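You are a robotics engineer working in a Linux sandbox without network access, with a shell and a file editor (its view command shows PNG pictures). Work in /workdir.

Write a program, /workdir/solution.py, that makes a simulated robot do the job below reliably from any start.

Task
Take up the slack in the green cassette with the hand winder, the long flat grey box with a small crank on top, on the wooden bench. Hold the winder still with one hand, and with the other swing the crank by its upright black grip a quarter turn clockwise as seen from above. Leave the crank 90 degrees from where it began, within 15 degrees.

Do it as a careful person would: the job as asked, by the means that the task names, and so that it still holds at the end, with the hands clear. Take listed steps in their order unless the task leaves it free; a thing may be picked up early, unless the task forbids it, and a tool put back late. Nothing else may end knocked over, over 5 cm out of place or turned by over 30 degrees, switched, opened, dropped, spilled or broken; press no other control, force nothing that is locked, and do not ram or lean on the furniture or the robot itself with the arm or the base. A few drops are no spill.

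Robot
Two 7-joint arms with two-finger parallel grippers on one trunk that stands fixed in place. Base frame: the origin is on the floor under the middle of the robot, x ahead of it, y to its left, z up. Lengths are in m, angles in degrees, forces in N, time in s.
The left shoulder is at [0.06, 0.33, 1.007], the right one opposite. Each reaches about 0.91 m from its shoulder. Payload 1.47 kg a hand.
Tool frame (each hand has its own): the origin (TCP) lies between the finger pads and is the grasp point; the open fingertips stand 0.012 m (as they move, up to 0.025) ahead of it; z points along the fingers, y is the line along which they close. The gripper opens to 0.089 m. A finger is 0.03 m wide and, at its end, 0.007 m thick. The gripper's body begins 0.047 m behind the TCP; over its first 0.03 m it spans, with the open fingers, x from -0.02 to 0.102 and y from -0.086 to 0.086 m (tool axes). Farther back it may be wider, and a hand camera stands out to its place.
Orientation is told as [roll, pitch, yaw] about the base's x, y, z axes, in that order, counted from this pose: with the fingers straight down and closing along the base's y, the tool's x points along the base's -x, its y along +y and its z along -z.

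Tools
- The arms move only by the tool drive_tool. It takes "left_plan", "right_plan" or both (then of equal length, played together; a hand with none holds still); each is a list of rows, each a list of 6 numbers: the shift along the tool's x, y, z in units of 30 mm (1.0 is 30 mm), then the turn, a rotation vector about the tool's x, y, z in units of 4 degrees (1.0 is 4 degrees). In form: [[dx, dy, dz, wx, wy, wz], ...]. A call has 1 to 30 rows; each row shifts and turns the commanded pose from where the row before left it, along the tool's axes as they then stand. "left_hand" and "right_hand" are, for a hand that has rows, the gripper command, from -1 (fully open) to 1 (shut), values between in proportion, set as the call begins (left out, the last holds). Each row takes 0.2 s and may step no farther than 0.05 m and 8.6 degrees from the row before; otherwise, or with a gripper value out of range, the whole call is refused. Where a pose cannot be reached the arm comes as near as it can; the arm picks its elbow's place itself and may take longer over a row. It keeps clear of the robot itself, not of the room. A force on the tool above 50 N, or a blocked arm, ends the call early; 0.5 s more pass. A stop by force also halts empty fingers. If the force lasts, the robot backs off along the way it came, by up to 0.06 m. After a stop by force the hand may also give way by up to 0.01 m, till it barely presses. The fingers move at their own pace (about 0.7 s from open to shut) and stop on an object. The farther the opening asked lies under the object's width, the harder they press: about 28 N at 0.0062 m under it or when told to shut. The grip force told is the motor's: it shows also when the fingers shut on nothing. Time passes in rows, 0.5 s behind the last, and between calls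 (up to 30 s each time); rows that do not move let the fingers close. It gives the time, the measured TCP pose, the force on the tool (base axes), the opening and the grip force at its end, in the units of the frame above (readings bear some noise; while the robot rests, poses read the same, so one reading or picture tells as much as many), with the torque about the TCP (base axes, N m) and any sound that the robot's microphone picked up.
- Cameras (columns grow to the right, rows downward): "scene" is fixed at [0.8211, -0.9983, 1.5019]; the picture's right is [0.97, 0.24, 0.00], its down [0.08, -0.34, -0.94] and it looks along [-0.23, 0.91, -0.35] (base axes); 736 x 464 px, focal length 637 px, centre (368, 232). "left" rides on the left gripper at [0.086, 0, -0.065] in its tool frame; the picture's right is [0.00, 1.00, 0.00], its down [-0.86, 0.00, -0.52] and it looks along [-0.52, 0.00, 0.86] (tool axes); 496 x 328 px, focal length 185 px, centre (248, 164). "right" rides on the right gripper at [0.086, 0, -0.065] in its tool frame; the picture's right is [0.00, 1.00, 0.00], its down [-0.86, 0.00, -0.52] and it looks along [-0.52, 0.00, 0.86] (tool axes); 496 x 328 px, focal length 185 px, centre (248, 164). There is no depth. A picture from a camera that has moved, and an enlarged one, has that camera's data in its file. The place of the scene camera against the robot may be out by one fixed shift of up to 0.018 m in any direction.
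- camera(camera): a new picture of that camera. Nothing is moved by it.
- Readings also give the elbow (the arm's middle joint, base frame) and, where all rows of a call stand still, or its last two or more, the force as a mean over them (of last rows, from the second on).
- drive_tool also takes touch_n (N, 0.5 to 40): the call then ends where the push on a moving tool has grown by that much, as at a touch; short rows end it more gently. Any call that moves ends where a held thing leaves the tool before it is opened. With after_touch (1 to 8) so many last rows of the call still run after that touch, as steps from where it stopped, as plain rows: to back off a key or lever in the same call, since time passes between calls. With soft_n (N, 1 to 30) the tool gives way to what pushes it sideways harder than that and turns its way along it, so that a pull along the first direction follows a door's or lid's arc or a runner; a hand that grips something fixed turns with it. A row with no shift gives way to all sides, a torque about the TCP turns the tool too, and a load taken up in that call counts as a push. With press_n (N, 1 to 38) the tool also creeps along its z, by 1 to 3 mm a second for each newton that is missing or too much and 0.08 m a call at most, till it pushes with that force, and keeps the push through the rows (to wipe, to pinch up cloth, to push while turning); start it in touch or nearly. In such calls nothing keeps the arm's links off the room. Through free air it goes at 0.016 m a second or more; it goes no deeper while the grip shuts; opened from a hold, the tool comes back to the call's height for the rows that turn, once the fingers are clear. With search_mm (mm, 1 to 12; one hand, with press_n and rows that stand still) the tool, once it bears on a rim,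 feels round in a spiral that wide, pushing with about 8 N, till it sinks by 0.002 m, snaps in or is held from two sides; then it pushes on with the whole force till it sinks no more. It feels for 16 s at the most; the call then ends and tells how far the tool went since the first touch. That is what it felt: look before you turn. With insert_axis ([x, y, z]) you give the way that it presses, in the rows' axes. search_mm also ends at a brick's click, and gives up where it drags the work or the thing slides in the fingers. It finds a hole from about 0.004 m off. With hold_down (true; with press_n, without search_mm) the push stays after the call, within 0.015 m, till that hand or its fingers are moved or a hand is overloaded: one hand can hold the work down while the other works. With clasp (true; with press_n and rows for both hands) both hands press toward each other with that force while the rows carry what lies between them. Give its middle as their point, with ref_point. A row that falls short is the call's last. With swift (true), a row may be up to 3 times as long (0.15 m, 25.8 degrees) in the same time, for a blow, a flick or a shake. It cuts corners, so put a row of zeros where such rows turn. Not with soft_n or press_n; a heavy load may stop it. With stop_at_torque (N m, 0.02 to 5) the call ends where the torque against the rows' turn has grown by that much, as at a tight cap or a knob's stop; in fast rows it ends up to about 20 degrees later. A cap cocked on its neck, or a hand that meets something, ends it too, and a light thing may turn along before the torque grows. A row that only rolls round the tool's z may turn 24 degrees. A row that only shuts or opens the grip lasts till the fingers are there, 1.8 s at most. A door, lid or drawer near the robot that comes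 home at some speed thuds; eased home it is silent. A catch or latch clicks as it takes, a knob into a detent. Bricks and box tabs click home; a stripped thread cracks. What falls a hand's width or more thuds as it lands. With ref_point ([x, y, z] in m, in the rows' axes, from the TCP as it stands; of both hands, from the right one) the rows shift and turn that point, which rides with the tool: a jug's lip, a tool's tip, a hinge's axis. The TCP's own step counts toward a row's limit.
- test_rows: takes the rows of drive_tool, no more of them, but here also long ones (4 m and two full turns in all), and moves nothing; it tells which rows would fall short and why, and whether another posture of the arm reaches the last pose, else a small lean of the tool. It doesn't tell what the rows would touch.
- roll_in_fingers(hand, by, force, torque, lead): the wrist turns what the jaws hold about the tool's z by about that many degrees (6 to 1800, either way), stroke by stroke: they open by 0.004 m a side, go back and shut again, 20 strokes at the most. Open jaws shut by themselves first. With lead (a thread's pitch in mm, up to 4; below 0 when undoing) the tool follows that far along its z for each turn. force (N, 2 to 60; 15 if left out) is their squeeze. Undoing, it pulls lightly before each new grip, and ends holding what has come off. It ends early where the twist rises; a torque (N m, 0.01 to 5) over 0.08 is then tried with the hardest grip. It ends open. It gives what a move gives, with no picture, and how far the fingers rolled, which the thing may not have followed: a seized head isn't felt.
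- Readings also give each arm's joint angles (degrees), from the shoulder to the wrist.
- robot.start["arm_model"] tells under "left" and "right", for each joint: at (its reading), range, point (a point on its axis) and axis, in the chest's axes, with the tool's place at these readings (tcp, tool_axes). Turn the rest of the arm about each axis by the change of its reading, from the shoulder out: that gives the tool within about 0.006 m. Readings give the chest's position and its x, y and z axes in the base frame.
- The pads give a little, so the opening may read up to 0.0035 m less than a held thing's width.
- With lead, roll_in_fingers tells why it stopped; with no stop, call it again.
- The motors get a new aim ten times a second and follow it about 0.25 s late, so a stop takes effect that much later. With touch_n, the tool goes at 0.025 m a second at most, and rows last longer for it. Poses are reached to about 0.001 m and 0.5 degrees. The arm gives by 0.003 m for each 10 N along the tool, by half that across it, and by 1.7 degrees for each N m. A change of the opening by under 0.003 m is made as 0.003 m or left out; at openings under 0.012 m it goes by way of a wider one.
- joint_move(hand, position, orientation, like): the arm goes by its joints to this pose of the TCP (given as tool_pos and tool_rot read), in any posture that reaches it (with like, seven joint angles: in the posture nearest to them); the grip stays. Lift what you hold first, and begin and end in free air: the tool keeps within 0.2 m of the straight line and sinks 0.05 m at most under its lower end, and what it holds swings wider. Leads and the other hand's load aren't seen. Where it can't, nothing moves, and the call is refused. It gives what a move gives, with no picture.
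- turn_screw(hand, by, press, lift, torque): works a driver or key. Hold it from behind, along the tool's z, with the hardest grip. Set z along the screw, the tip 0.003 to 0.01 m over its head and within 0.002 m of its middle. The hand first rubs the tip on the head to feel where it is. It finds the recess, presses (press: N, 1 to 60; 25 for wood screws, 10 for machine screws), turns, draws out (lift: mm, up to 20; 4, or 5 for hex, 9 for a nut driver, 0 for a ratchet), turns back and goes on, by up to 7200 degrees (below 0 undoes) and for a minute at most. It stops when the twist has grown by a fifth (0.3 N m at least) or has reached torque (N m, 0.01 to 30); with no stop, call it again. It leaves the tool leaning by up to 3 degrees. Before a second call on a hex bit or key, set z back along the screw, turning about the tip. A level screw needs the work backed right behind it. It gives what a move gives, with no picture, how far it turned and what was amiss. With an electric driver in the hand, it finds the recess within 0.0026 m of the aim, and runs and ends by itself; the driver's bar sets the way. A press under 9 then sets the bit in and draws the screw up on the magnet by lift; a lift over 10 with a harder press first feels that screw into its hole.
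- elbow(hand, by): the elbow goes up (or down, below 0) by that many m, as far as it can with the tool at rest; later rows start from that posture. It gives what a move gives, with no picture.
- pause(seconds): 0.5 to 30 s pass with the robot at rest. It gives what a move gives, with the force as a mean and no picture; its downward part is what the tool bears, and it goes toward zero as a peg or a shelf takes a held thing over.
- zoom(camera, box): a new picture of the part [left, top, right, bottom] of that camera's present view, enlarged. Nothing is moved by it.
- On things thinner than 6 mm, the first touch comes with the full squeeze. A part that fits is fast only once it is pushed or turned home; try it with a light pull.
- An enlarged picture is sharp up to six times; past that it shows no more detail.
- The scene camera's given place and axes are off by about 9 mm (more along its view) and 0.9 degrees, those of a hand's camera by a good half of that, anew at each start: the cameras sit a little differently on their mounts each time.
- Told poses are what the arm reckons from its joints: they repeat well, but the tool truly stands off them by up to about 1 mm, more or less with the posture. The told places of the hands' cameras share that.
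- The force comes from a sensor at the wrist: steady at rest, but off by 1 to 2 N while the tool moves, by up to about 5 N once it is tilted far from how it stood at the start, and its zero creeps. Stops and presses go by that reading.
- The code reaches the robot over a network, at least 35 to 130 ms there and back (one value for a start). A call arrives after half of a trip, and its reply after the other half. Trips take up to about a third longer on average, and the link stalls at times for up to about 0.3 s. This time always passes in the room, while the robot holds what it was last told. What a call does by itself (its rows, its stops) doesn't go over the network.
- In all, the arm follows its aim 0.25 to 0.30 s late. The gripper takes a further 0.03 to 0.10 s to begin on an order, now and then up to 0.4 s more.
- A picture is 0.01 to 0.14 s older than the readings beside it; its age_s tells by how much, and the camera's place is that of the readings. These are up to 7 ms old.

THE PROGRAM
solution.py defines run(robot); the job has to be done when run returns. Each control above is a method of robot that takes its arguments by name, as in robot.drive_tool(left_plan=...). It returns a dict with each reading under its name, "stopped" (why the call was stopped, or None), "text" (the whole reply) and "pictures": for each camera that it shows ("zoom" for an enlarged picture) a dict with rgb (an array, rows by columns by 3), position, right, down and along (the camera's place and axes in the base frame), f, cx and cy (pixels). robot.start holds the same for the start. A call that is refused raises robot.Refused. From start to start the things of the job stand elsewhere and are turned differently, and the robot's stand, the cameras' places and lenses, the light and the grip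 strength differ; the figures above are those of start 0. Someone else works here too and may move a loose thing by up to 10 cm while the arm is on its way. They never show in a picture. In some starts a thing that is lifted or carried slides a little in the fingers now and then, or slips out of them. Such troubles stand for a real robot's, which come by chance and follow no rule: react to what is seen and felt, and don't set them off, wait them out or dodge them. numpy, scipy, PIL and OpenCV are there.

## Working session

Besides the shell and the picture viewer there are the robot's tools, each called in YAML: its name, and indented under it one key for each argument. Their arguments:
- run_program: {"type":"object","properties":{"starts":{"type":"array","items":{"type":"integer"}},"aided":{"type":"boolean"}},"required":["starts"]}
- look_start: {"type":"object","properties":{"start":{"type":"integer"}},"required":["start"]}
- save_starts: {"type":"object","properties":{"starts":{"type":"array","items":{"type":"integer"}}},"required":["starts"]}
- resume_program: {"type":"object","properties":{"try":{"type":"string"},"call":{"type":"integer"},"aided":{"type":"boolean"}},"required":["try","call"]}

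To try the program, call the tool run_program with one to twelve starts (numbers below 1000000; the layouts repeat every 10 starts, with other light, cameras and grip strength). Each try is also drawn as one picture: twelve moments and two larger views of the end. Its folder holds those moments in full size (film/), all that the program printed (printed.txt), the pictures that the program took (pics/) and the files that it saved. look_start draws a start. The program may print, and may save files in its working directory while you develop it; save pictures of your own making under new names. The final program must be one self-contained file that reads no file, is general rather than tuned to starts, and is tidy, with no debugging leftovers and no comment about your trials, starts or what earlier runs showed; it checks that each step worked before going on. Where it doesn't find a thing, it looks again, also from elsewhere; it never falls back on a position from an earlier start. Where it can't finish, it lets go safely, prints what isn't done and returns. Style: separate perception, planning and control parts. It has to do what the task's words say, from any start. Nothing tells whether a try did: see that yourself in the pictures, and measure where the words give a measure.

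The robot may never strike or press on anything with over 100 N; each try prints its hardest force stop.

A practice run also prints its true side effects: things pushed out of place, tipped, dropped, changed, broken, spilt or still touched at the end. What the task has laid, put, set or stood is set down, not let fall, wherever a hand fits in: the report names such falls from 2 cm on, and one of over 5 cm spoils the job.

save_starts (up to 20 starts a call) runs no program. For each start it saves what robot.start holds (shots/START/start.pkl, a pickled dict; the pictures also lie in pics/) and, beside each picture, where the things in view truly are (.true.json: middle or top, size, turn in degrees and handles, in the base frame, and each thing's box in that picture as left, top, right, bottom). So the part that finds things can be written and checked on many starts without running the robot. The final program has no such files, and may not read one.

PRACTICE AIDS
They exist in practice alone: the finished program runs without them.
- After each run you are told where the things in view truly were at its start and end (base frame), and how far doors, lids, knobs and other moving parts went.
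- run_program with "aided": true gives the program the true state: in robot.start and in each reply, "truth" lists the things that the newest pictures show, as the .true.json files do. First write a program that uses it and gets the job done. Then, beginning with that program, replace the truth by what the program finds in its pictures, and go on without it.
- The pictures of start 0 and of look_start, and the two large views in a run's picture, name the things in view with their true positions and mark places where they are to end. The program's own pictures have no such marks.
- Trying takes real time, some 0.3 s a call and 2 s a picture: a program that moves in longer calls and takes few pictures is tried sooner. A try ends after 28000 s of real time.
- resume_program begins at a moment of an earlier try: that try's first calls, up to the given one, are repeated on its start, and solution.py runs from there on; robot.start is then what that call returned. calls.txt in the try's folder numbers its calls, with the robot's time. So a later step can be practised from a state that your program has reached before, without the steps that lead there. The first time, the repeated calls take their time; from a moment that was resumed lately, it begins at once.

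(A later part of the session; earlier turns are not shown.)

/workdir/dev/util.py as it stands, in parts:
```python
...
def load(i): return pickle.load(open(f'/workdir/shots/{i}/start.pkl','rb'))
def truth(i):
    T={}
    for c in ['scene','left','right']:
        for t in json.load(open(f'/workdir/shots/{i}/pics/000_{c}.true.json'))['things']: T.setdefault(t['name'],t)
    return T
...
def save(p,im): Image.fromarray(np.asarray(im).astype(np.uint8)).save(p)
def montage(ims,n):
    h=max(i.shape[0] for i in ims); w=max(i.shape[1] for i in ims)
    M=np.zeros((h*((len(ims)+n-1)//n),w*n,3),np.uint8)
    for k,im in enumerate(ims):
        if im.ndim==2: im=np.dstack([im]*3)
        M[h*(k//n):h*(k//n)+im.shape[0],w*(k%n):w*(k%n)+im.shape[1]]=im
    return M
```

View /tmp/a.png

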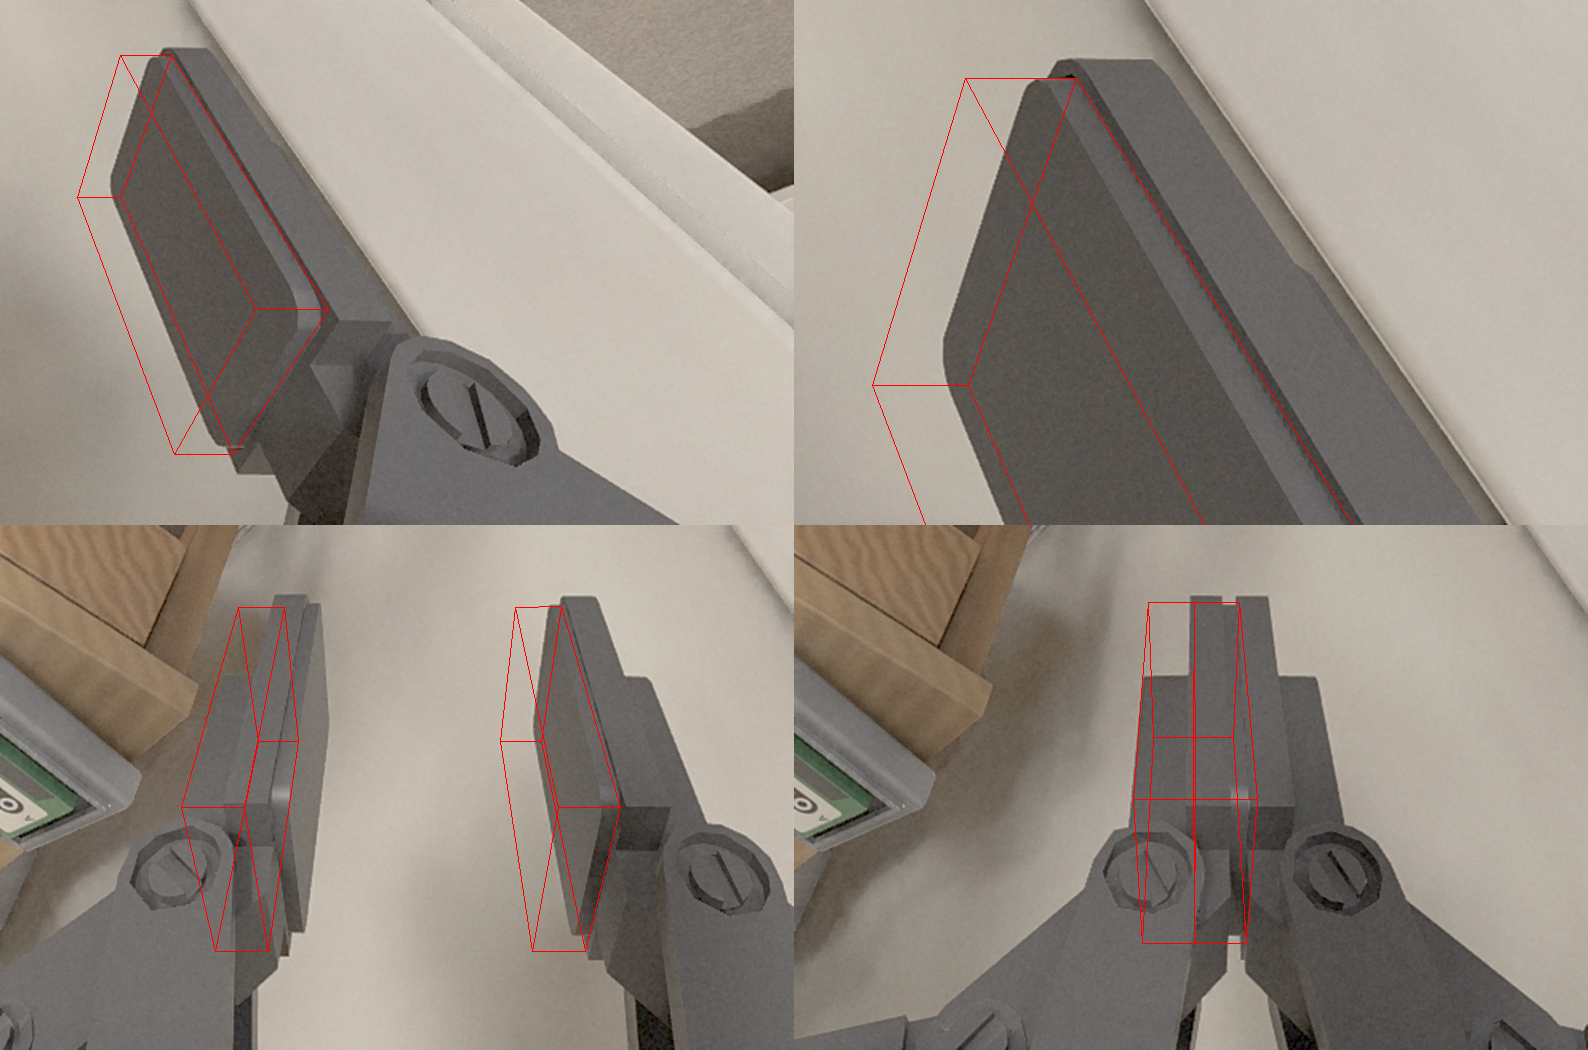

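```bash
cd /workdir; ls; ls dev runs | head -100; cat dev/util.py dev/kin.py dev/balls.py dev/ctl.py
```

```text
dev
pics
runs
shots
solution.py
start0
dev:
__pycache__
balls.py
ctl.py
kin.py
ov.py
t1.py
util.py

runs:
002_start3
003_start3
004_start12
005_start9
006_start5
007_start9
008_start9
012_start4
import numpy as np, cv2, json, pickle
from PIL import Image
def load(i): return pickle.load(open(f'/workdir/shots/{i}/start.pkl','rb'))
def truth(i):
    T={}
    for c in ['scene','left','right']:
        for t in json.load(open(f'/workdir/shots/{i}/pics/000_{c}.true.json'))['things']: T.setdefault(t['name'],t)
    return T
def loadpic(path):
    c=json.load(open(path.replace('.png','.json')))
    c={k:(np.array(v) if isinstance(v,list) else v) for k,v in c.items()}
    c['rgb']=np.array(Image.open(path).convert('RGB')); return c
def proj(c,p):
    d=np.asarray(p,float)-c['position']; z=d@c['along']
    return np.stack([c['cx']+c['f']*(d@c['right'])/z, c['cy']+c['f']*(d@c['down'])/z],-1)
def ray(c,u):
    u=np.asarray(u,float)
    d=c['along']+c['right']*((u[...,0:1]-c['cx'])/c['f'])+c['down']*((u[...,1:2]-c['cy'])/c['f'])
    return d
def hit(c,u,z):
    d=ray(c,u); return c['position']+d*((z-c['position'][2])/d[...,2:3])
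def rect(c,z,org,yaw,xr,yr,res):
    xs=np.arange(xr[0],xr[1],res); ys=np.arange(yr[1],yr[0],-res)
    X,Y=np.meshgrid(xs,ys); ca,sa=np.cos(yaw),np.sin(yaw)
    P=np.stack([org[0]+ca*X-sa*Y,org[1]+sa*X+ca*Y,np.full_like(X,z)],-1)
    u=proj(c,P).astype(np.float32)-0.5
    bad=((P-c['position'])@c['along'])<0.01; u[bad]=-10
    return cv2.remap(c['rgb'],u[...,0],u[...,1],cv2.INTER_CUBIC)
def grid(im,xr,yr,res,step):
    im=im.copy()
    for x in np.arange(np.ceil(xr[0]/step)*step,xr[1],step):
        u=int(round((x-xr[0])/res)); 
        im[::4,min(u,im.shape[1]-1)]=(0,255,255); cv2.putText(im,f'{x:.2f}',(u+2,10),0,0.35,(255,255,0))
    for y in np.arange(np.ceil(yr[0]/step)*step,yr[1],step):
        v=int(round((yr[1]-y)/res)); im[min(v,im.shape[0]-1),::4]=(0,255,255); cv2.putText(im,f'{y:.2f}',(0,v-2),0,0.35,(255,255,0))
    return im
def save(p,im): Image.fromarray(np.asarray(im).astype(np.uint8)).save(p)
def montage(ims,n):
    h=max(i.shape[0] for i in ims); w=max(i.shape[1] for i in ims)
    M=np.zeros((h*((len(ims)+n-1)//n),w*n,3),np.uint8)
    for k,im in enumerate(ims):
        if im.ndim==2: im=np.dstack([im]*3)
        M[h*(k//n):h*(k//n)+im.shape[0],w*(k%n):w*(k%n)+im.shape[1]]=im
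    return M
import numpy as np
from scipy.spatial.transform import Rotation as Rot
DOWN=np.diag([-1.,1.,-1.])
def rpy_to_R(rpy): return Rot.from_euler('xyz',rpy,degrees=True).as_matrix()@DOWN
def R_to_rpy(R): return Rot.from_matrix(R@DOWN).as_euler('xyz',degrees=True)
def aim(heading,tilt,roll=0.0):
    """tool z leans by tilt from straight down toward heading; roll 0 = camera on top"""
    return Rot.from_euler('ZYZ',np.stack(np.broadcast_arrays(heading,180-np.asarray(tilt,float),180+np.asarray(roll,float)),-1),degrees=True).as_matrix()
class Arm:
    def __init__(s,start,hand):
        m=start['arm_model'][hand]; C=np.array(start['chest axes']).T; c=np.array(start['chest position'])
        s.q0=np.radians(m['at']); s.lim=np.radians(m['range'])
        s.pt=np.array(m['point'])@C.T+c; a=np.array(m['axis'])@C.T; s.ax=a/np.linalg.norm(a,axis=1)[:,None]
        s.tcp=np.array(m['tcp'])@C.T+c; s.R0=Rot.from_matrix(C@np.array(m['tool_axes']).T).as_matrix()
        s.K=np.array([np.cross(np.eye(3),a) for a in s.ax]); s.K2=s.K@s.K
    def fk(s,q):
        q=np.atleast_2d(q); n=len(q); R=np.tile(np.eye(3),(n,1,1)); t=np.zeros((n,3)); P=[];A=[];Rs=[];ts=[]
        for j in range(7):
            p=R@s.pt[j]+t; P.append(p); A.append(R@s.ax[j]); d=(q[:,j]-s.q0[j])[:,None,None]
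            R=R@(np.eye(3)+np.sin(d)*s.K[j]+(1-np.cos(d))*s.K2[j]); t=p-R@s.pt[j]; Rs.append(R); ts.append(t)
        return R@s.tcp+t,R@s.R0,np.stack(P,1),np.stack(A,1)
    def ik(s,pos,R,seed,pref,wt=np.array([0.02,0.02,1,0.02,0.3,0.02,0.0]),iters=60):
        pos=np.atleast_2d(pos); n=len(pos); R=np.broadcast_to(R,(n,3,3)); q=np.array(np.broadcast_to(seed,(n,7)))
        for it in range(iters):
            p,Rc,P,A=s.fk(q)
            e=np.concatenate([pos-p,0.25*Rot.from_matrix(R@Rc.transpose(0,2,1)).as_rotvec()],1)
            J=np.concatenate([np.cross(A,p[:,None]-P),0.25*A],2).transpose(0,2,1)
            k=(0.03*0.85**it)**2*wt
            H=J.transpose(0,2,1)@J+np.eye(7)*(1e-5+0.02*(e**2).sum(1))[:,None,None]+np.diag(k)
            dq=np.linalg.solve(H,((J*e[:,:,None]).sum(1)+k*(pref-q))[...,None])[...,0]
            dq/=np.maximum(1,np.abs(dq).max(1)/0.4)[:,None]
            lo=s.lim[:,0].copy(); lo[3]=np.radians(26)
            q=np.clip(q+dq,lo,s.lim[:,1])
        return q,np.linalg.norm(e,axis=1)
def ik6(s,pos,R,seed,iters=40):
    pos=np.atleast_2d(pos); n=len(pos); R=np.broadcast_to(R,(n,3,3)); q=np.array(np.broadcast_to(seed,(n,7)))
    lo=s.lim[:,0].copy(); lo[3]=np.radians(30)
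    for it in range(iters):
        p,Rc,P,A=s.fk(q)
        e=np.concatenate([pos-p,0.25*Rot.from_matrix(R@Rc.transpose(0,2,1)).as_rotvec()],1)
        J=np.concatenate([np.cross(A,p[:,None]-P),0.25*A],2); J[:,2]=0
        H=J@J.transpose(0,2,1)+np.eye(7)*(1e-6+0.3*(e**2).sum(1))[:,None,None]
        dq=np.linalg.solve(H,J@e[...,None])[...,0]
        dq/=np.maximum(1,np.abs(dq).max(1)/0.3)[:,None]
        q=np.clip(q+dq,lo,s.lim[:,1])
    return q,np.linalg.norm(e,axis=1)
import numpy as np
# link (joints before it), x, outward, z, radius: arm stretched straight up, from the shoulder
LINK=np.array([
 (2,0,-0.075,0.0,0.062),(2,0,-0.075,0.10,0.062),(2,0,0,0.12,0.058),(2,0,0,0.19,0.052),
 (3,0.025,0,0.245,0.055),(3,0.0525,-0.015,0.293,0.058),
 (4,0.0525,0.07,0.293,0.058),(4,0.015,0.075,0.33,0.055),(4,-0.025,0.07,0.365,0.055),(4,-0.025,0,0.365,0.055),(4,-0.025,0.01,0.43,0.052),
 (5,-0.025,0,0.49,0.05),(5,-0.025,0,0.54,0.048),(5,-0.025,0.05,0.575,0.045),(5,-0.025,0.055,0.6355,0.05),
 (6,-0.025,-0.015,0.6355,0.05),(6,-0.101,0,0.625,0.052),(6,-0.06,-0.015,0.665,0.045),(6,-0.101,0,0.68,0.045)])
def hand(gap):
    h=gap/2; reach=0.0245-0.0125*(gap/0.089)**3
    B=[(0,0,-0.155,0.045),(0,0.02,-0.12,0.04),(0,-0.02,-0.12,0.04),(0,0.033,-0.085,0.032),(0,-0.033,-0.085,0.032),(0,0,-0.08,0.032),
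       (-0.045,0,-0.095,0.025),(-0.045,0,-0.115,0.025),(0.086,0,-0.068,0.022),(0.06,0,-0.098,0.014)]
    for s in (1,-1):
        B+=[(0,s*(0.047+0.5*h),-0.062,0.018),(0,s*(h+0.02),reach-0.056,0.019),(0,s*(h+0.008),reach-0.035,0.016),(0,s*(h+0.004),reach-0.013,0.016)]
    return np.array(B)
def world(a,q,gap,side):
    q=np.atleast_2d(q); n=len(q)
    def frames(q):
        R=np.tile(np.eye(3),(len(q),1,1)); t=np.zeros((len(q),3)); out=[]
        for j in range(7):
            p=R@a.pt[j]+t; d=(q[:,j]-a.q0[j])[:,None,None]
            R=R@(np.eye(3)+np.sin(d)*a.K[j]+(1-np.cos(d))*a.K2[j]); t=p-R@a.pt[j]; out.append((R,t))
        return out
    F0=frames(np.zeros((1,7))); F=frames(q); C=[]
    for k,x,y,z,r in LINK:
        k=int(k)-1; c=F0[k][0][0].T@(a.pt[1]+[x,side*y,z]-F0[k][1][0]); C.append(F[k][0]@c+F[k][1])
    p,R,_,_=a.fk(q); H=hand(gap)
    return np.concatenate([np.stack(C,1),p[:,None]+H[:,:3]@R.transpose(0,2,1)],1),np.r_[LINK[:,4],H[:,3]]
import numpy as np, pickle
from kin import *
np.set_printoptions(precision=4,suppress=True,linewidth=170)
def proj(c,p):
    d=np.asarray(p)-c['position']; z=d@c['along']
    return np.array([c['cx']+c['f']*(d@c['right'])/z, c['cy']+c['f']*(d@c['down'])/z])
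class Ctl:
    def __init__(s,robot):
        s.r=robot; s.now=robot.start; s.arm={h:Arm(robot.start,h) for h in ('left','right')} if 'arm_model' in robot.start else None
    def pose(s,h): return np.array(s.now[h+'_tool_pos']),rpy_to_R(s.now[h+'_tool_rot'])
    def q(s,h): return np.radians(s.now[h+'_joint angles'])
    def log(s,tag,h):
        n=s.now; print(tag,n['time_s'],h,n[h+'_tool_pos'],n[h+'_tool_rot'],'F',n[h+'_force'],'M',n[h+'_moment'],'gap',n[h+'_finger_gap'],n[h+'_grasp_force'],'q',n[h+'_joint angles'],'stop',n['stopped'])
        extra=[l for l in n['text'].split('\n') if not l.startswith(('time_s','left_','right_','chest','left joints','right joints'))]
        if extra: print('    ',extra)
    def jm(s,h,p,R,like=None):
        kw={} if like is None else dict(like=[float(x) for x in np.degrees(like)])
        s.now=s.r.joint_move(hand=h,position=[float(x) for x in p],orientation=[float(x) for x in R_to_rpy(R)],**kw); s.log('jm',h)
    def rows(s,h,poses):
        p,R=s.pose(h); out=[]
        for p2,R2 in poses:
            out.append([float(x) for x in np.r_[R.T@(p2-p)/0.03,np.degrees(Rot.from_matrix(R.T@R2).as_rotvec())/4]]); p,R=p2,R2
        return out
    def line(s,h,p2,R2=None,step=0.03,turn=6):
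        p,R=s.pose(h); R2=R if R2 is None else R2; rv=Rot.from_matrix(R.T@R2).as_rotvec()
        n=int(max(1,np.ceil(np.linalg.norm(p2-p)/step),np.ceil(np.degrees(np.linalg.norm(rv))/turn)))
        return s.rows(h,[(p+(p2-p)*k/n,R@Rot.from_rotvec(rv*k/n).as_matrix()) for k in range(1,n+1)])
    def drive(s,h,rows,grip=None,**kw):
        kw[h+'_plan']=rows
        if grip is not None: kw[h+'_hand']=grip
        s.now=s.r.drive_tool(**kw); s.log('drive',h)
    def go(s,h,p,R=None,grip=None,step=0.03,**kw): s.drive(h,s.line(h,np.array(p),R,step),grip,**kw)
    def zoom(s,cam,p,half):
        c=s.r.camera(camera=cam)['pictures'][cam]; u=proj(c,p)
        H,W=c['rgb'].shape[:2]; hv=half*H/W
        x=np.clip(u[0],half,W-half); y=np.clip(u[1],hv,H-hv)
        return s.r.zoom(camera=cam,box=[int(x-half),int(y-hv),int(x+half),int(y+hv)])
```

```bash
cd /workdir; cat solution.py; ls runs/008_start9; cat runs/008_start9/solution.py 2>/dev/null | head -150
```

```text
import sys; sys.path.insert(0,'/workdir/dev')
from ctl import *
def run(robot):
    c=Ctl(robot)
    robot.zoom(camera='left',box=[300,190,500-4,320])
    robot.zoom(camera='left',box=[310,195,400,255])
    for g in (0.2,1.0):
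        c.drive('left',[[0]*6]*6,grip=g)
        robot.camera(camera='left')
        robot.zoom(camera='left',box=[148,170,348,302])
calls.txt
film
film.png
pics
printed.txt
solution.py
import sys; sys.path.insert(0,'/workdir/dev')
from ctl import *
import balls
def rz(a): return Rot.from_euler('z',a,degrees=True).as_matrix()
def run(robot):
    c=Ctl(robot); T={t['name']:t for t in robot.start['truth']}
    w=np.array(T['hand winder']['centre']); w[2]=0.885; yaw=T['hand winder']['yaw']
    piv=np.array(T['winder crank']['pivot']); g=np.array(T['winder crank']['handles'][0])
    def jq(h,q):
        p,R,_,_=c.arm[h].fk(q); c.jm(h,p[0],R[0],q)
    def jm(h,p,R,seed):
        q,e=ik6(c.arm[h],p,R,np.radians(seed)); print(np.degrees(q),e); c.jm(h,p,R,q[0])
    def tr():
        for t in c.now['truth']:
            if t['name']=='hand winder': print('   W',t['centre'],t['yaw'],t['tilt'],c.now['left_force'],c.now['left_tool_pos'])
            if t['name']=='winder crank': print('   K',t['handles'],t['now'])
    hp=w+rz(yaw)@[-0.05,-0.0445,0.006]
    Rl=aim(-10,35); pl=hp-Rl@[-0.015,0,0.0245]
    Rr=aim(45,50); pr=np.r_[g[:2],0.934]-Rr[:,2]*0.005
    jm('right',pr+[-0.06,-0.06,0.1],Rr,[20,30,0,80,0,30,0])
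    q=c.q('left').copy(); q[1]=np.radians(-5); q[2]=np.radians(-15); jq('left',q)
    jm('left',pl+[-0.03,0,0.08],Rl,[40,30,-55,100,20,20,0])
    robot.camera(camera='left')
    c.go('left',pl+[0,0,0.02],Rl,grip=1)
    robot.camera(camera='left')
    c.go('left',pl+[0,0,-0.02],Rl,step=0.004,touch_n=3)
    print('contact', c.pose('left')[0]+Rl@[-0.015,0,0.0245],hp)
    c.drive('left',[[0]*6]*6,press_n=24,insert_axis=[float(x) for x in Rl.T@[0,0,-1]],hold_down=True)
    robot.camera(camera='left'); tr()
    robot.camera(camera='right')
    c.go('right',pr-Rr[:,2]*0.05,Rr,grip=0.2); 
    robot.camera(camera='right')
    c.go('right',pr,Rr,step=0.01,touch_n=4); 
    robot.camera(camera='right')
    for k in range(3):
        c.drive('right',[[0]*6]*5,grip=0.7); tr()
        p0,R0=c.pose('right')
        for a0 in (0,15):
            poses=[(piv+rz(-a)@(p0-piv),rz(-a)@R0) for a in np.arange(a0+3,a0+16,3)]
            c.drive('right',c.rows('right',poses)); tr()
        c.drive('right',[[0]*6]*3,grip=0.3); tr()
        robot.camera(camera='right')
        if k<2:
            gg=piv+rz(-30*(k+1))@(g-piv)
            c.go('right',np.r_[gg[:2],0.934]-Rr[:,2]*0.005,Rr); tr()
    c.go('right',c.pose('right')[0]-c.pose('right')[1][:,2]*0.04+[0,0,0.03]); tr()
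    c.go('left',c.pose('left')[0]+[-0.02,0,0.06]); tr()
    robot.camera(camera='right');robot.camera(camera='left')
```

View /workdir/runs/008_start9/film.png

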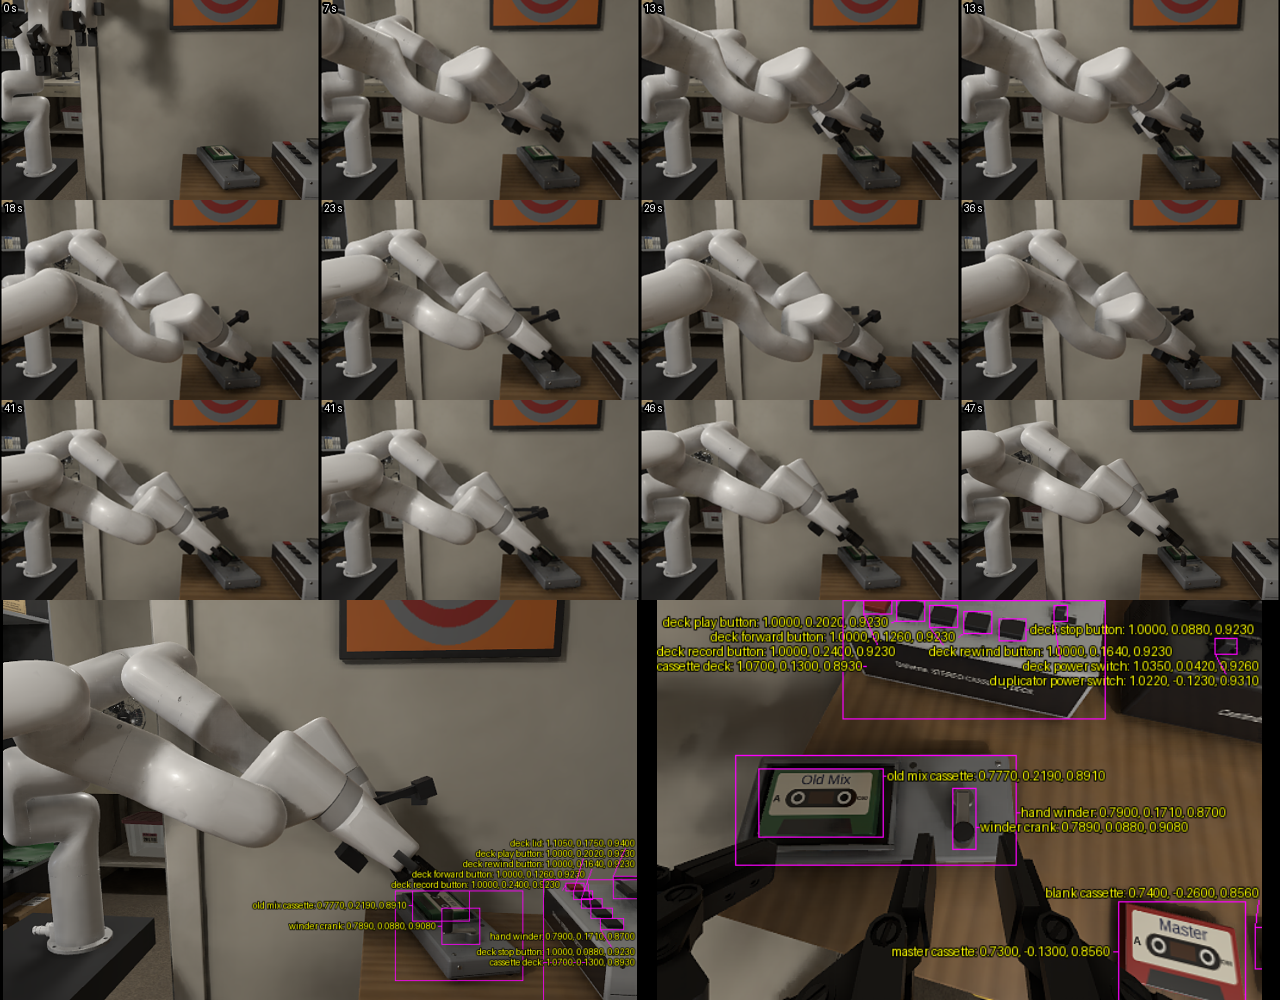

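```bash
cd /workdir; cat > /tmp/m.py <<'E'
import sys; sys.path.insert(0,'/workdir/dev')
from util import *
ims=[]
for i in range(10):
    s=load(i); p=s['pictures']
    ims.append(cv2.resize(p['scene']['rgb'],None,fx=0.66,fy=0.66,interpolation=cv2.INTER_AREA))
save('/tmp/a.png',montage(ims,4))
ims=[]
for i in range(10):
    s=load(i); p=s['pictures']
    for h in ('left','right'): ims.append(cv2.resize(p[h]['rgb'],None,fx=0.8,fy=0.8,interpolation=cv2.INTER_AREA))
save('/tmp/b.png',montage(ims,4))
for i in range(10):
    s=load(i); print(i,s['left_tool_pos'],s['right_tool_pos'],s['chest position'],s['pictures']['scene']['position'],s['pictures']['scene']['along'], s['pictures']['scene']['f'], s['pictures']['left']['f'],s['pictures']['right']['f'])
print(load(0).keys())
print(json.dumps(truth(0),indent=0)[:3000].replace('\n',''))
E
python /tmp/m.py; ls runs/008_start9/pics; cat runs/008_start9/printed.txt | cut -c1-260
```

```text
0 [0.3341, 0.2033, 1.2323] [0.3027, -0.1044, 1.2519] [-0.0, -0.0001, 1.0069] [ 0.8211 -0.9983  1.5019] [-0.228   0.91   -0.3463] 637.4 185.4 185.4
1 [0.346, 0.1829, 1.2199] [0.3645, -0.1425, 1.1779] [0.0001, -0.0001, 1.0069] [ 0.6204 -0.7517  1.2267] [-0.0301  0.985  -0.1699] 637.4 185.4 185.4
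2 [0.3552, 0.1655, 1.2027] [0.3755, -0.1121, 1.2156] [-0.0, 0.0, 1.007] [ 0.1645 -0.5693  1.1883] [ 0.568   0.8128 -0.1289] 637.4 185.4 185.4
3 [0.3276, 0.2141, 1.1782] [0.3843, -0.0748, 1.186] [0.0, -0.0, 1.0068] [ 1.106  -0.4601  1.2433] [-0.6311  0.7499 -0.1985] 637.4 185.4 185.4
4 [0.3161, -0.0528, 1.1552] [0.3617, -0.4326, 1.2179] [0.0001, 0.0001, 1.007] [ 0.005  -0.9066  1.2061] [ 0.5827  0.7977 -0.1555] 637.4 185.4 185.4
5 [0.3763, 0.1083, 1.1794] [0.3488, -0.1775, 1.2332] [-0.0, 0.0001, 1.007] [ 0.8386 -1.1322  1.3079] [-0.2048  0.9564 -0.2081] 637.4 185.4 185.4
6 [0.3689, 0.132, 1.1996] [0.3429, -0.1888, 1.2641] [-0.0001, 0.0002, 1.0069] [0.2992 0.7547 1.2426] [ 0.4224 -0.8894 -0.175 ] 637.4 185.4 185.4
7 [0.3451, 0.1854, 1.225] [0.3064, -0.096, 1.2574] [0.0001, -0.0, 1.007] [ 0.1887 -0.5692  1.2734] [ 0.4981  0.8375 -0.2246] 637.4 185.4 185.4
8 [0.329, 0.2122, 1.1856] [0.3154, -0.0563, 1.2713] [0.0, 0.0001, 1.0071] [ 0.8767 -0.956   1.2716] [-0.2812  0.9461 -0.1605] 637.4 185.4 185.4
9 [0.3485, 0.1797, 1.257] [0.3782, -0.1017, 1.1966] [0.0001, -0.0, 1.0072] [ 0.6617 -0.6822  1.2432] [-0.1147  0.9741 -0.1951] 637.4 185.4 185.4
dict_keys(['stopped', 'text', 'time_s', 'left_tool_pos', 'left_tool_rot', 'left_force', 'left_moment', 'left_finger_gap', 'left_grasp_force', 'left_joint angles', 'left_elbow', 'right_tool_pos', 'right_tool_rot', 'right_force', 'right_moment', 'right_finger_gap', 'right_grasp_force', 'right_joint angles', 'right_elbow', 'chest position', 'chest axes', 'pictures', 'arm_model'])
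{"hand winder": {"name": "hand winder","centre": [0.753,0.121,0.87],"size": [0.26,0.11,0.041],"yaw": -170.0,"tilt": 0,"foot_top_z": [0.85,0.891],"box": [394,327,534,372]},"winder crank": {"name": "winder crank","centre": [0.653,0.103,0.908],"handles": [[0.637,0.1,0.924]],"moves": "turns","axis": [0.0,0.0,-1.0],"pivot": [0.674,0.107,0.885],"now": 0.0,"shut_open": [0.0,360.0],"box": [397,315,426,342]}}
000_left.json
000_left.png
000_right.json
000_right.png
000_scene.json
000_scene.png
005_left.json
005_left.png
007_left.json
007_left.png
011_left.json
011_left.png
012_right.json
012_right.png
014_right.json
014_right.png
017_right.json
017_right.png
023_right.json
023_right.png
030_right.json
030_right.png
038_right.json
038_right.png
041_right.json
041_right.png
043_left.json
043_left.png
[[ 23.3305  31.3854   0.      82.4464  43.2914  24.3655 -54.9619]] [0.]
jm 2.6 right [0.7551, -0.0059, 1.0373] [0.2, 50.0, -134.9] F [-4.4, 0.3, 1.7] M [-0.15, -0.26, -0.42] gap 0.0888 0.0 q [22.4, 31.3, 1.3, 82.6, 42.1, 23.9, -54.3] stop None
jm 3.9 left [0.3435, 0.0901, 1.1812] [13.6, 6.3, -6.9] F [-0.1, -0.2, 0.1] M [0.01, -0.02, -0.02] gap 0.0888 0.0 q [64.8, -5.0, -17.9, 85.1, -8.6, 113.0, -143.0] stop None
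[[ 61.5357  22.1303 -55.     108.0111  35.9354  26.934  -23.4261]] [0.]
jm 7.1 left [0.6995, 0.2075, 0.9995] [0.0, 34.9, 169.9] F [0.2, 0.8, 0.6] M [-0.1, 0.09, -0.08] gap 0.0888 0.0 q [59.0, 20.9, -51.9, 108.2, 32.9, 26.2, -21.5] stop None
drive 8.5 left [0.73, 0.2091, 0.9406] [-0.1, 34.8, 169.8] F [0.2, 0.6, 0.8] M [-0.06, 0.08, -0.06] gap 0.0 22.7 q [47.5, 30.0, -40.9, 103.3, 43.1, 22.5, -29.2] stop None
drive 10.8 left [0.7288, 0.2076, 0.919] [-0.3, 35.2, 169.8] F [0.1, 0.9, 1.2] M [-0.1, 0.07, -0.06] gap 0.0 22.9 q [45.7, 31.2, -37.7, 104.4, 45.7, 19.1, -31.6] stop stopped in row 8 (left hand): the force on the tool changed by as much as was asked; the comma
     ["stopped in row 8 (left hand): the force on the tool changed by as much as was asked; the commanded pose now lies on the row's line, as far along as the tool got"]
contact [0.7305 0.2073 0.8903] [0.7311 0.2078 0.891 ]
drive 12.7 left [0.7305, 0.2078, 0.9186] [0.0, 36.4, 170.0] F [-6.8, 0.9, 23.1] M [-0.05, 0.21, -0.11] gap 0.0 21.8 q [44.4, 31.1, -35.9, 104.6, 47.2, 17.4, -33.2] stop None
   W [0.789, 0.171, 0.87] -75.0 0 [-6.8, 0.9, 23.1] [0.7305, 0.2078, 0.9186]
   K [[0.82, 0.057, 0.924]] -0.0
drive 15.0 right [0.7888, 0.027, 0.9695] [-0.1, 49.9, -135.1] F [-4.1, 0.5, 1.7] M [-0.17, -0.23, -0.4] gap 0.0351 0.0 q [23.1, 45.3, 2.9, 71.0, 41.3, 21.0, -54.0] stop None
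drive 17.8 right [0.8155, 0.0544, 0.9366] [-0.1, 49.8, -135.0] F [-4.1, 0.4, 2.0] M [-0.18, -0.22, -0.39] gap 0.0351 0.1 q [25.2, 57.5, 0.9, 55.5, 37.8, 23.6, -48.7] stop None
drive 19.8 right [0.8157, 0.0528, 0.9384] [0.2, 50.0, -135.1] F [-3.1, -1.9, 2.5] M [-0.12, -0.43, -0.42] gap 0.0159 18.0 q [25.2, 57.1, 0.8, 56.2, 37.9, 23.0, -48.8] stop None
   W [0.789, 0.171, 0.87] -75.0 0 [-6.1, 1.1, 23.1] [0.7309, 0.2079, 0.9186]
   K [[0.82, 0.057, 0.924]] 1.4
drive 21.5 right [0.8052, 0.0528, 0.9383] [0.0, 50.0, -150.2] F [-3.2, -1.1, 3.4] M [-0.14, 0.01, -0.34] gap 0.0159 18.4 q [37.0, 54.3, -13.9, 64.8, 36.0, 13.6, -27.3] stop None
   W [0.79, 0.171, 0.87] -75.0 0 [-5.3, 1.0, 22.7] [0.731, 0.208, 0.9186]
   K [[0.81, 0.056, 0.924]] 16.2
drive 23.3 right [0.7939, 0.0561, 0.9384] [-0.1, 50.2, -165.2] F [-4.1, 0.6, 4.5] M [-0.15, -0.02, -0.23] gap 0.0159 18.1 q [52.3, 57.9, -36.2, 67.7, 33.0, 14.3, 0.8] stop None
   W [0.79, 0.171, 0.87] -75.0 0 [-5.1, 0.8, 22.5] [0.731, 0.208, 0.9186]
   K [[0.799, 0.058, 0.924]] 32.8
drive 25.6 right [0.7937, 0.0557, 0.9376] [0.0, 50.3, -165.2] F [-4.0, 0.3, 2.4] M [-0.07, -0.09, -0.17] gap 0.0309 0.1 q [52.3, 57.9, -36.1, 67.9, 33.0, 14.1, 0.7] stop None
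   W [0.79, 0.171, 0.87] -75.0 0 [-5.3, 0.9, 22.9] [0.731, 0.208, 0.9186]
   K [[0.799, 0.058, 0.924]] 32.7
drive 27.6 right [0.7945, 0.0553, 0.9364] [0.1, 49.9, -134.9] F [-4.4, 0.8, 1.9] M [-0.22, -0.24, -0.42] gap 0.0309 0.0 q [23.8, 51.9, 5.4, 65.6, 36.8, 18.3, -50.4] stop None
   W [0.79, 0.171, 0.87] -75.0 0 [-5.7, 1.1, 23.0] [0.731, 0.208, 0.9186]
   K [[0.799, 0.058, 0.924]] 32.7
drive 29.5 right [0.7952, 0.0539, 0.9366] [0.2, 49.9, -134.8] F [-2.2, 1.5, 2.0] M [-0.13, -0.27, -0.45] gap 0.0159 17.9 q [23.7, 52.0, 5.3, 65.5, 36.7, 18.4, -50.5] stop None
   W [0.79, 0.171, 0.87] -75.0 0 [-5.6, 0.9, 22.9] [0.731, 0.208, 0.9186]
   K [[0.799, 0.058, 0.924]] 33.6
drive 31.1 right [0.7856, 0.0593, 0.9364] [0.0, 49.7, -150.0] F [-2.7, 1.6, 2.2] M [-0.12, -0.07, -0.31] gap 0.0159 18.0 q [38.1, 50.6, -12.3, 71.2, 34.4, 10.6, -26.6] stop None
   W [0.79, 0.171, 0.87] -75.0 0 [-5.1, 0.9, 22.7] [0.7313, 0.2079, 0.9188]
   K [[0.79, 0.062, 0.924]] 48.5
drive 32.8 right [0.7775, 0.0666, 0.9367] [0.1, 49.9, -164.6] F [-0.5, 2.7, 2.8] M [0.1, -0.04, -0.18] gap 0.0159 18.0 q [54.8, 56.0, -36.2, 71.5, 31.8, 13.0, 1.8] stop None
   W [0.79, 0.171, 0.87] -75.0 0 [-4.9, 0.8, 22.6] [0.7314, 0.2077, 0.9188]
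   K [[0.783, 0.068, 0.924]] 63.2
drive 34.3 right [0.7767, 0.0655, 0.9369] [0.1, 49.9, -164.6] F [-3.9, 0.4, 2.8] M [-0.1, -0.05, -0.18] gap 0.0309 0.1 q [54.9, 55.7, -36.2, 71.9, 31.8, 12.7, 1.6] stop None
   W [0.79, 0.171, 0.87] -75.0 0 [-4.5, 0.7, 22.6] [0.7314, 0.2077, 0.9188]
   K [[0.783, 0.068, 0.924]] 63.2
drive 36.2 right [0.7783, 0.0638, 0.9373] [0.5, 49.9, -134.8] F [-4.2, 0.2, 1.6] M [-0.15, -0.24, -0.37] gap 0.0309 0.1 q [25.5, 49.2, 4.9, 70.3, 38.2, 15.6, -50.7] stop None
   W [0.79, 0.171, 0.87] -75.0 0 [-4.6, 1.2, 22.4] [0.7314, 0.2077, 0.9188]
   K [[0.783, 0.068, 0.924]] 63.2
drive 38.1 right [0.7784, 0.0646, 0.9367] [0.5, 50.0, -134.9] F [-2.4, 0.9, 1.6] M [-0.11, -0.18, -0.39] gap 0.0159 18.0 q [25.5, 49.3, 5.0, 70.3, 38.2, 15.5, -50.8] stop None
   W [0.79, 0.171, 0.87] -75.0 0 [-4.7, 0.8, 22.6] [0.7314, 0.2077, 0.9188]
   K [[0.782, 0.069, 0.924]] 64.0
drive 39.7 right [0.7721, 0.0735, 0.9369] [0.1, 49.9, -150.1] F [1.1, 2.9, 2.1] M [-0.18, -0.19, -0.27] gap 0.0159 18.4 q [41.4, 49.8, -14.5, 73.3, 35.3, 9.5, -25.2] stop None
   W [0.79, 0.171, 0.87] -75.0 0 [-5.7, 0.9, 23.3] [0.7314, 0.2077, 0.9188]
   K [[0.777, 0.076, 0.924]] 78.5
drive 41.4 right [0.7682, 0.0831, 0.9371] [0.3, 49.9, -164.9] F [0.5, 2.7, 2.8] M [0.08, 0.07, -0.15] gap 0.0159 18.1 q [57.9, 57.3, -39.4, 70.8, 32.2, 14.3, 4.7] stop None
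   W [0.79, 0.171, 0.87] -75.0 0 [-4.6, 0.7, 22.8] [0.7314, 0.2077, 0.9188]
   K [[0.774, 0.085, 0.924]] 92.0
drive 43.7 right [0.7681, 0.083, 0.9369] [0.3, 49.9, -164.9] F [-4.0, 0.5, 2.7] M [-0.11, -0.05, -0.19] gap 0.0309 0.0 q [57.9, 57.3, -39.4, 70.8, 32.2, 14.2, 4.7] stop None
   W [0.79, 0.171, 0.87] -75.0 0 [-4.5, 0.7, 22.6] [0.7314, 0.2077, 0.9188]
   K [[0.774, 0.085, 0.924]] 92.0
drive 45.1 right [0.7367, 0.0746, 0.9922] [0.2, 49.9, -164.9] F [-4.1, 0.5, 2.8] M [-0.1, -0.06, -0.19] gap 0.0309 0.1 q [64.6, 47.4, -43.6, 80.7, 29.9, 15.5, 4.6] stop None
   W [0.79, 0.171, 0.87] -75.0 0 [-4.0, 0.1, 23.1] [0.7313, 0.2077, 0.9188]
   K [[0.774, 0.085, 0.924]] 92.0
drive 46.3 left [0.7093, 0.2078, 0.9588] [0.2, 35.2, 170.1] F [0.0, 1.0, 0.5] M [-0.12, 0.05, -0.07] gap 0.0 22.7 q [51.2, 24.5, -43.1, 108.3, 38.3, 21.4, -26.0] stop None
   W [0.79, 0.171, 0.87] -75.0 0 [0.0, 1.0, 0.5] [0.7093, 0.2078, 0.9588]
   K [[0.773, 0.085, 0.924]] 92.0
```

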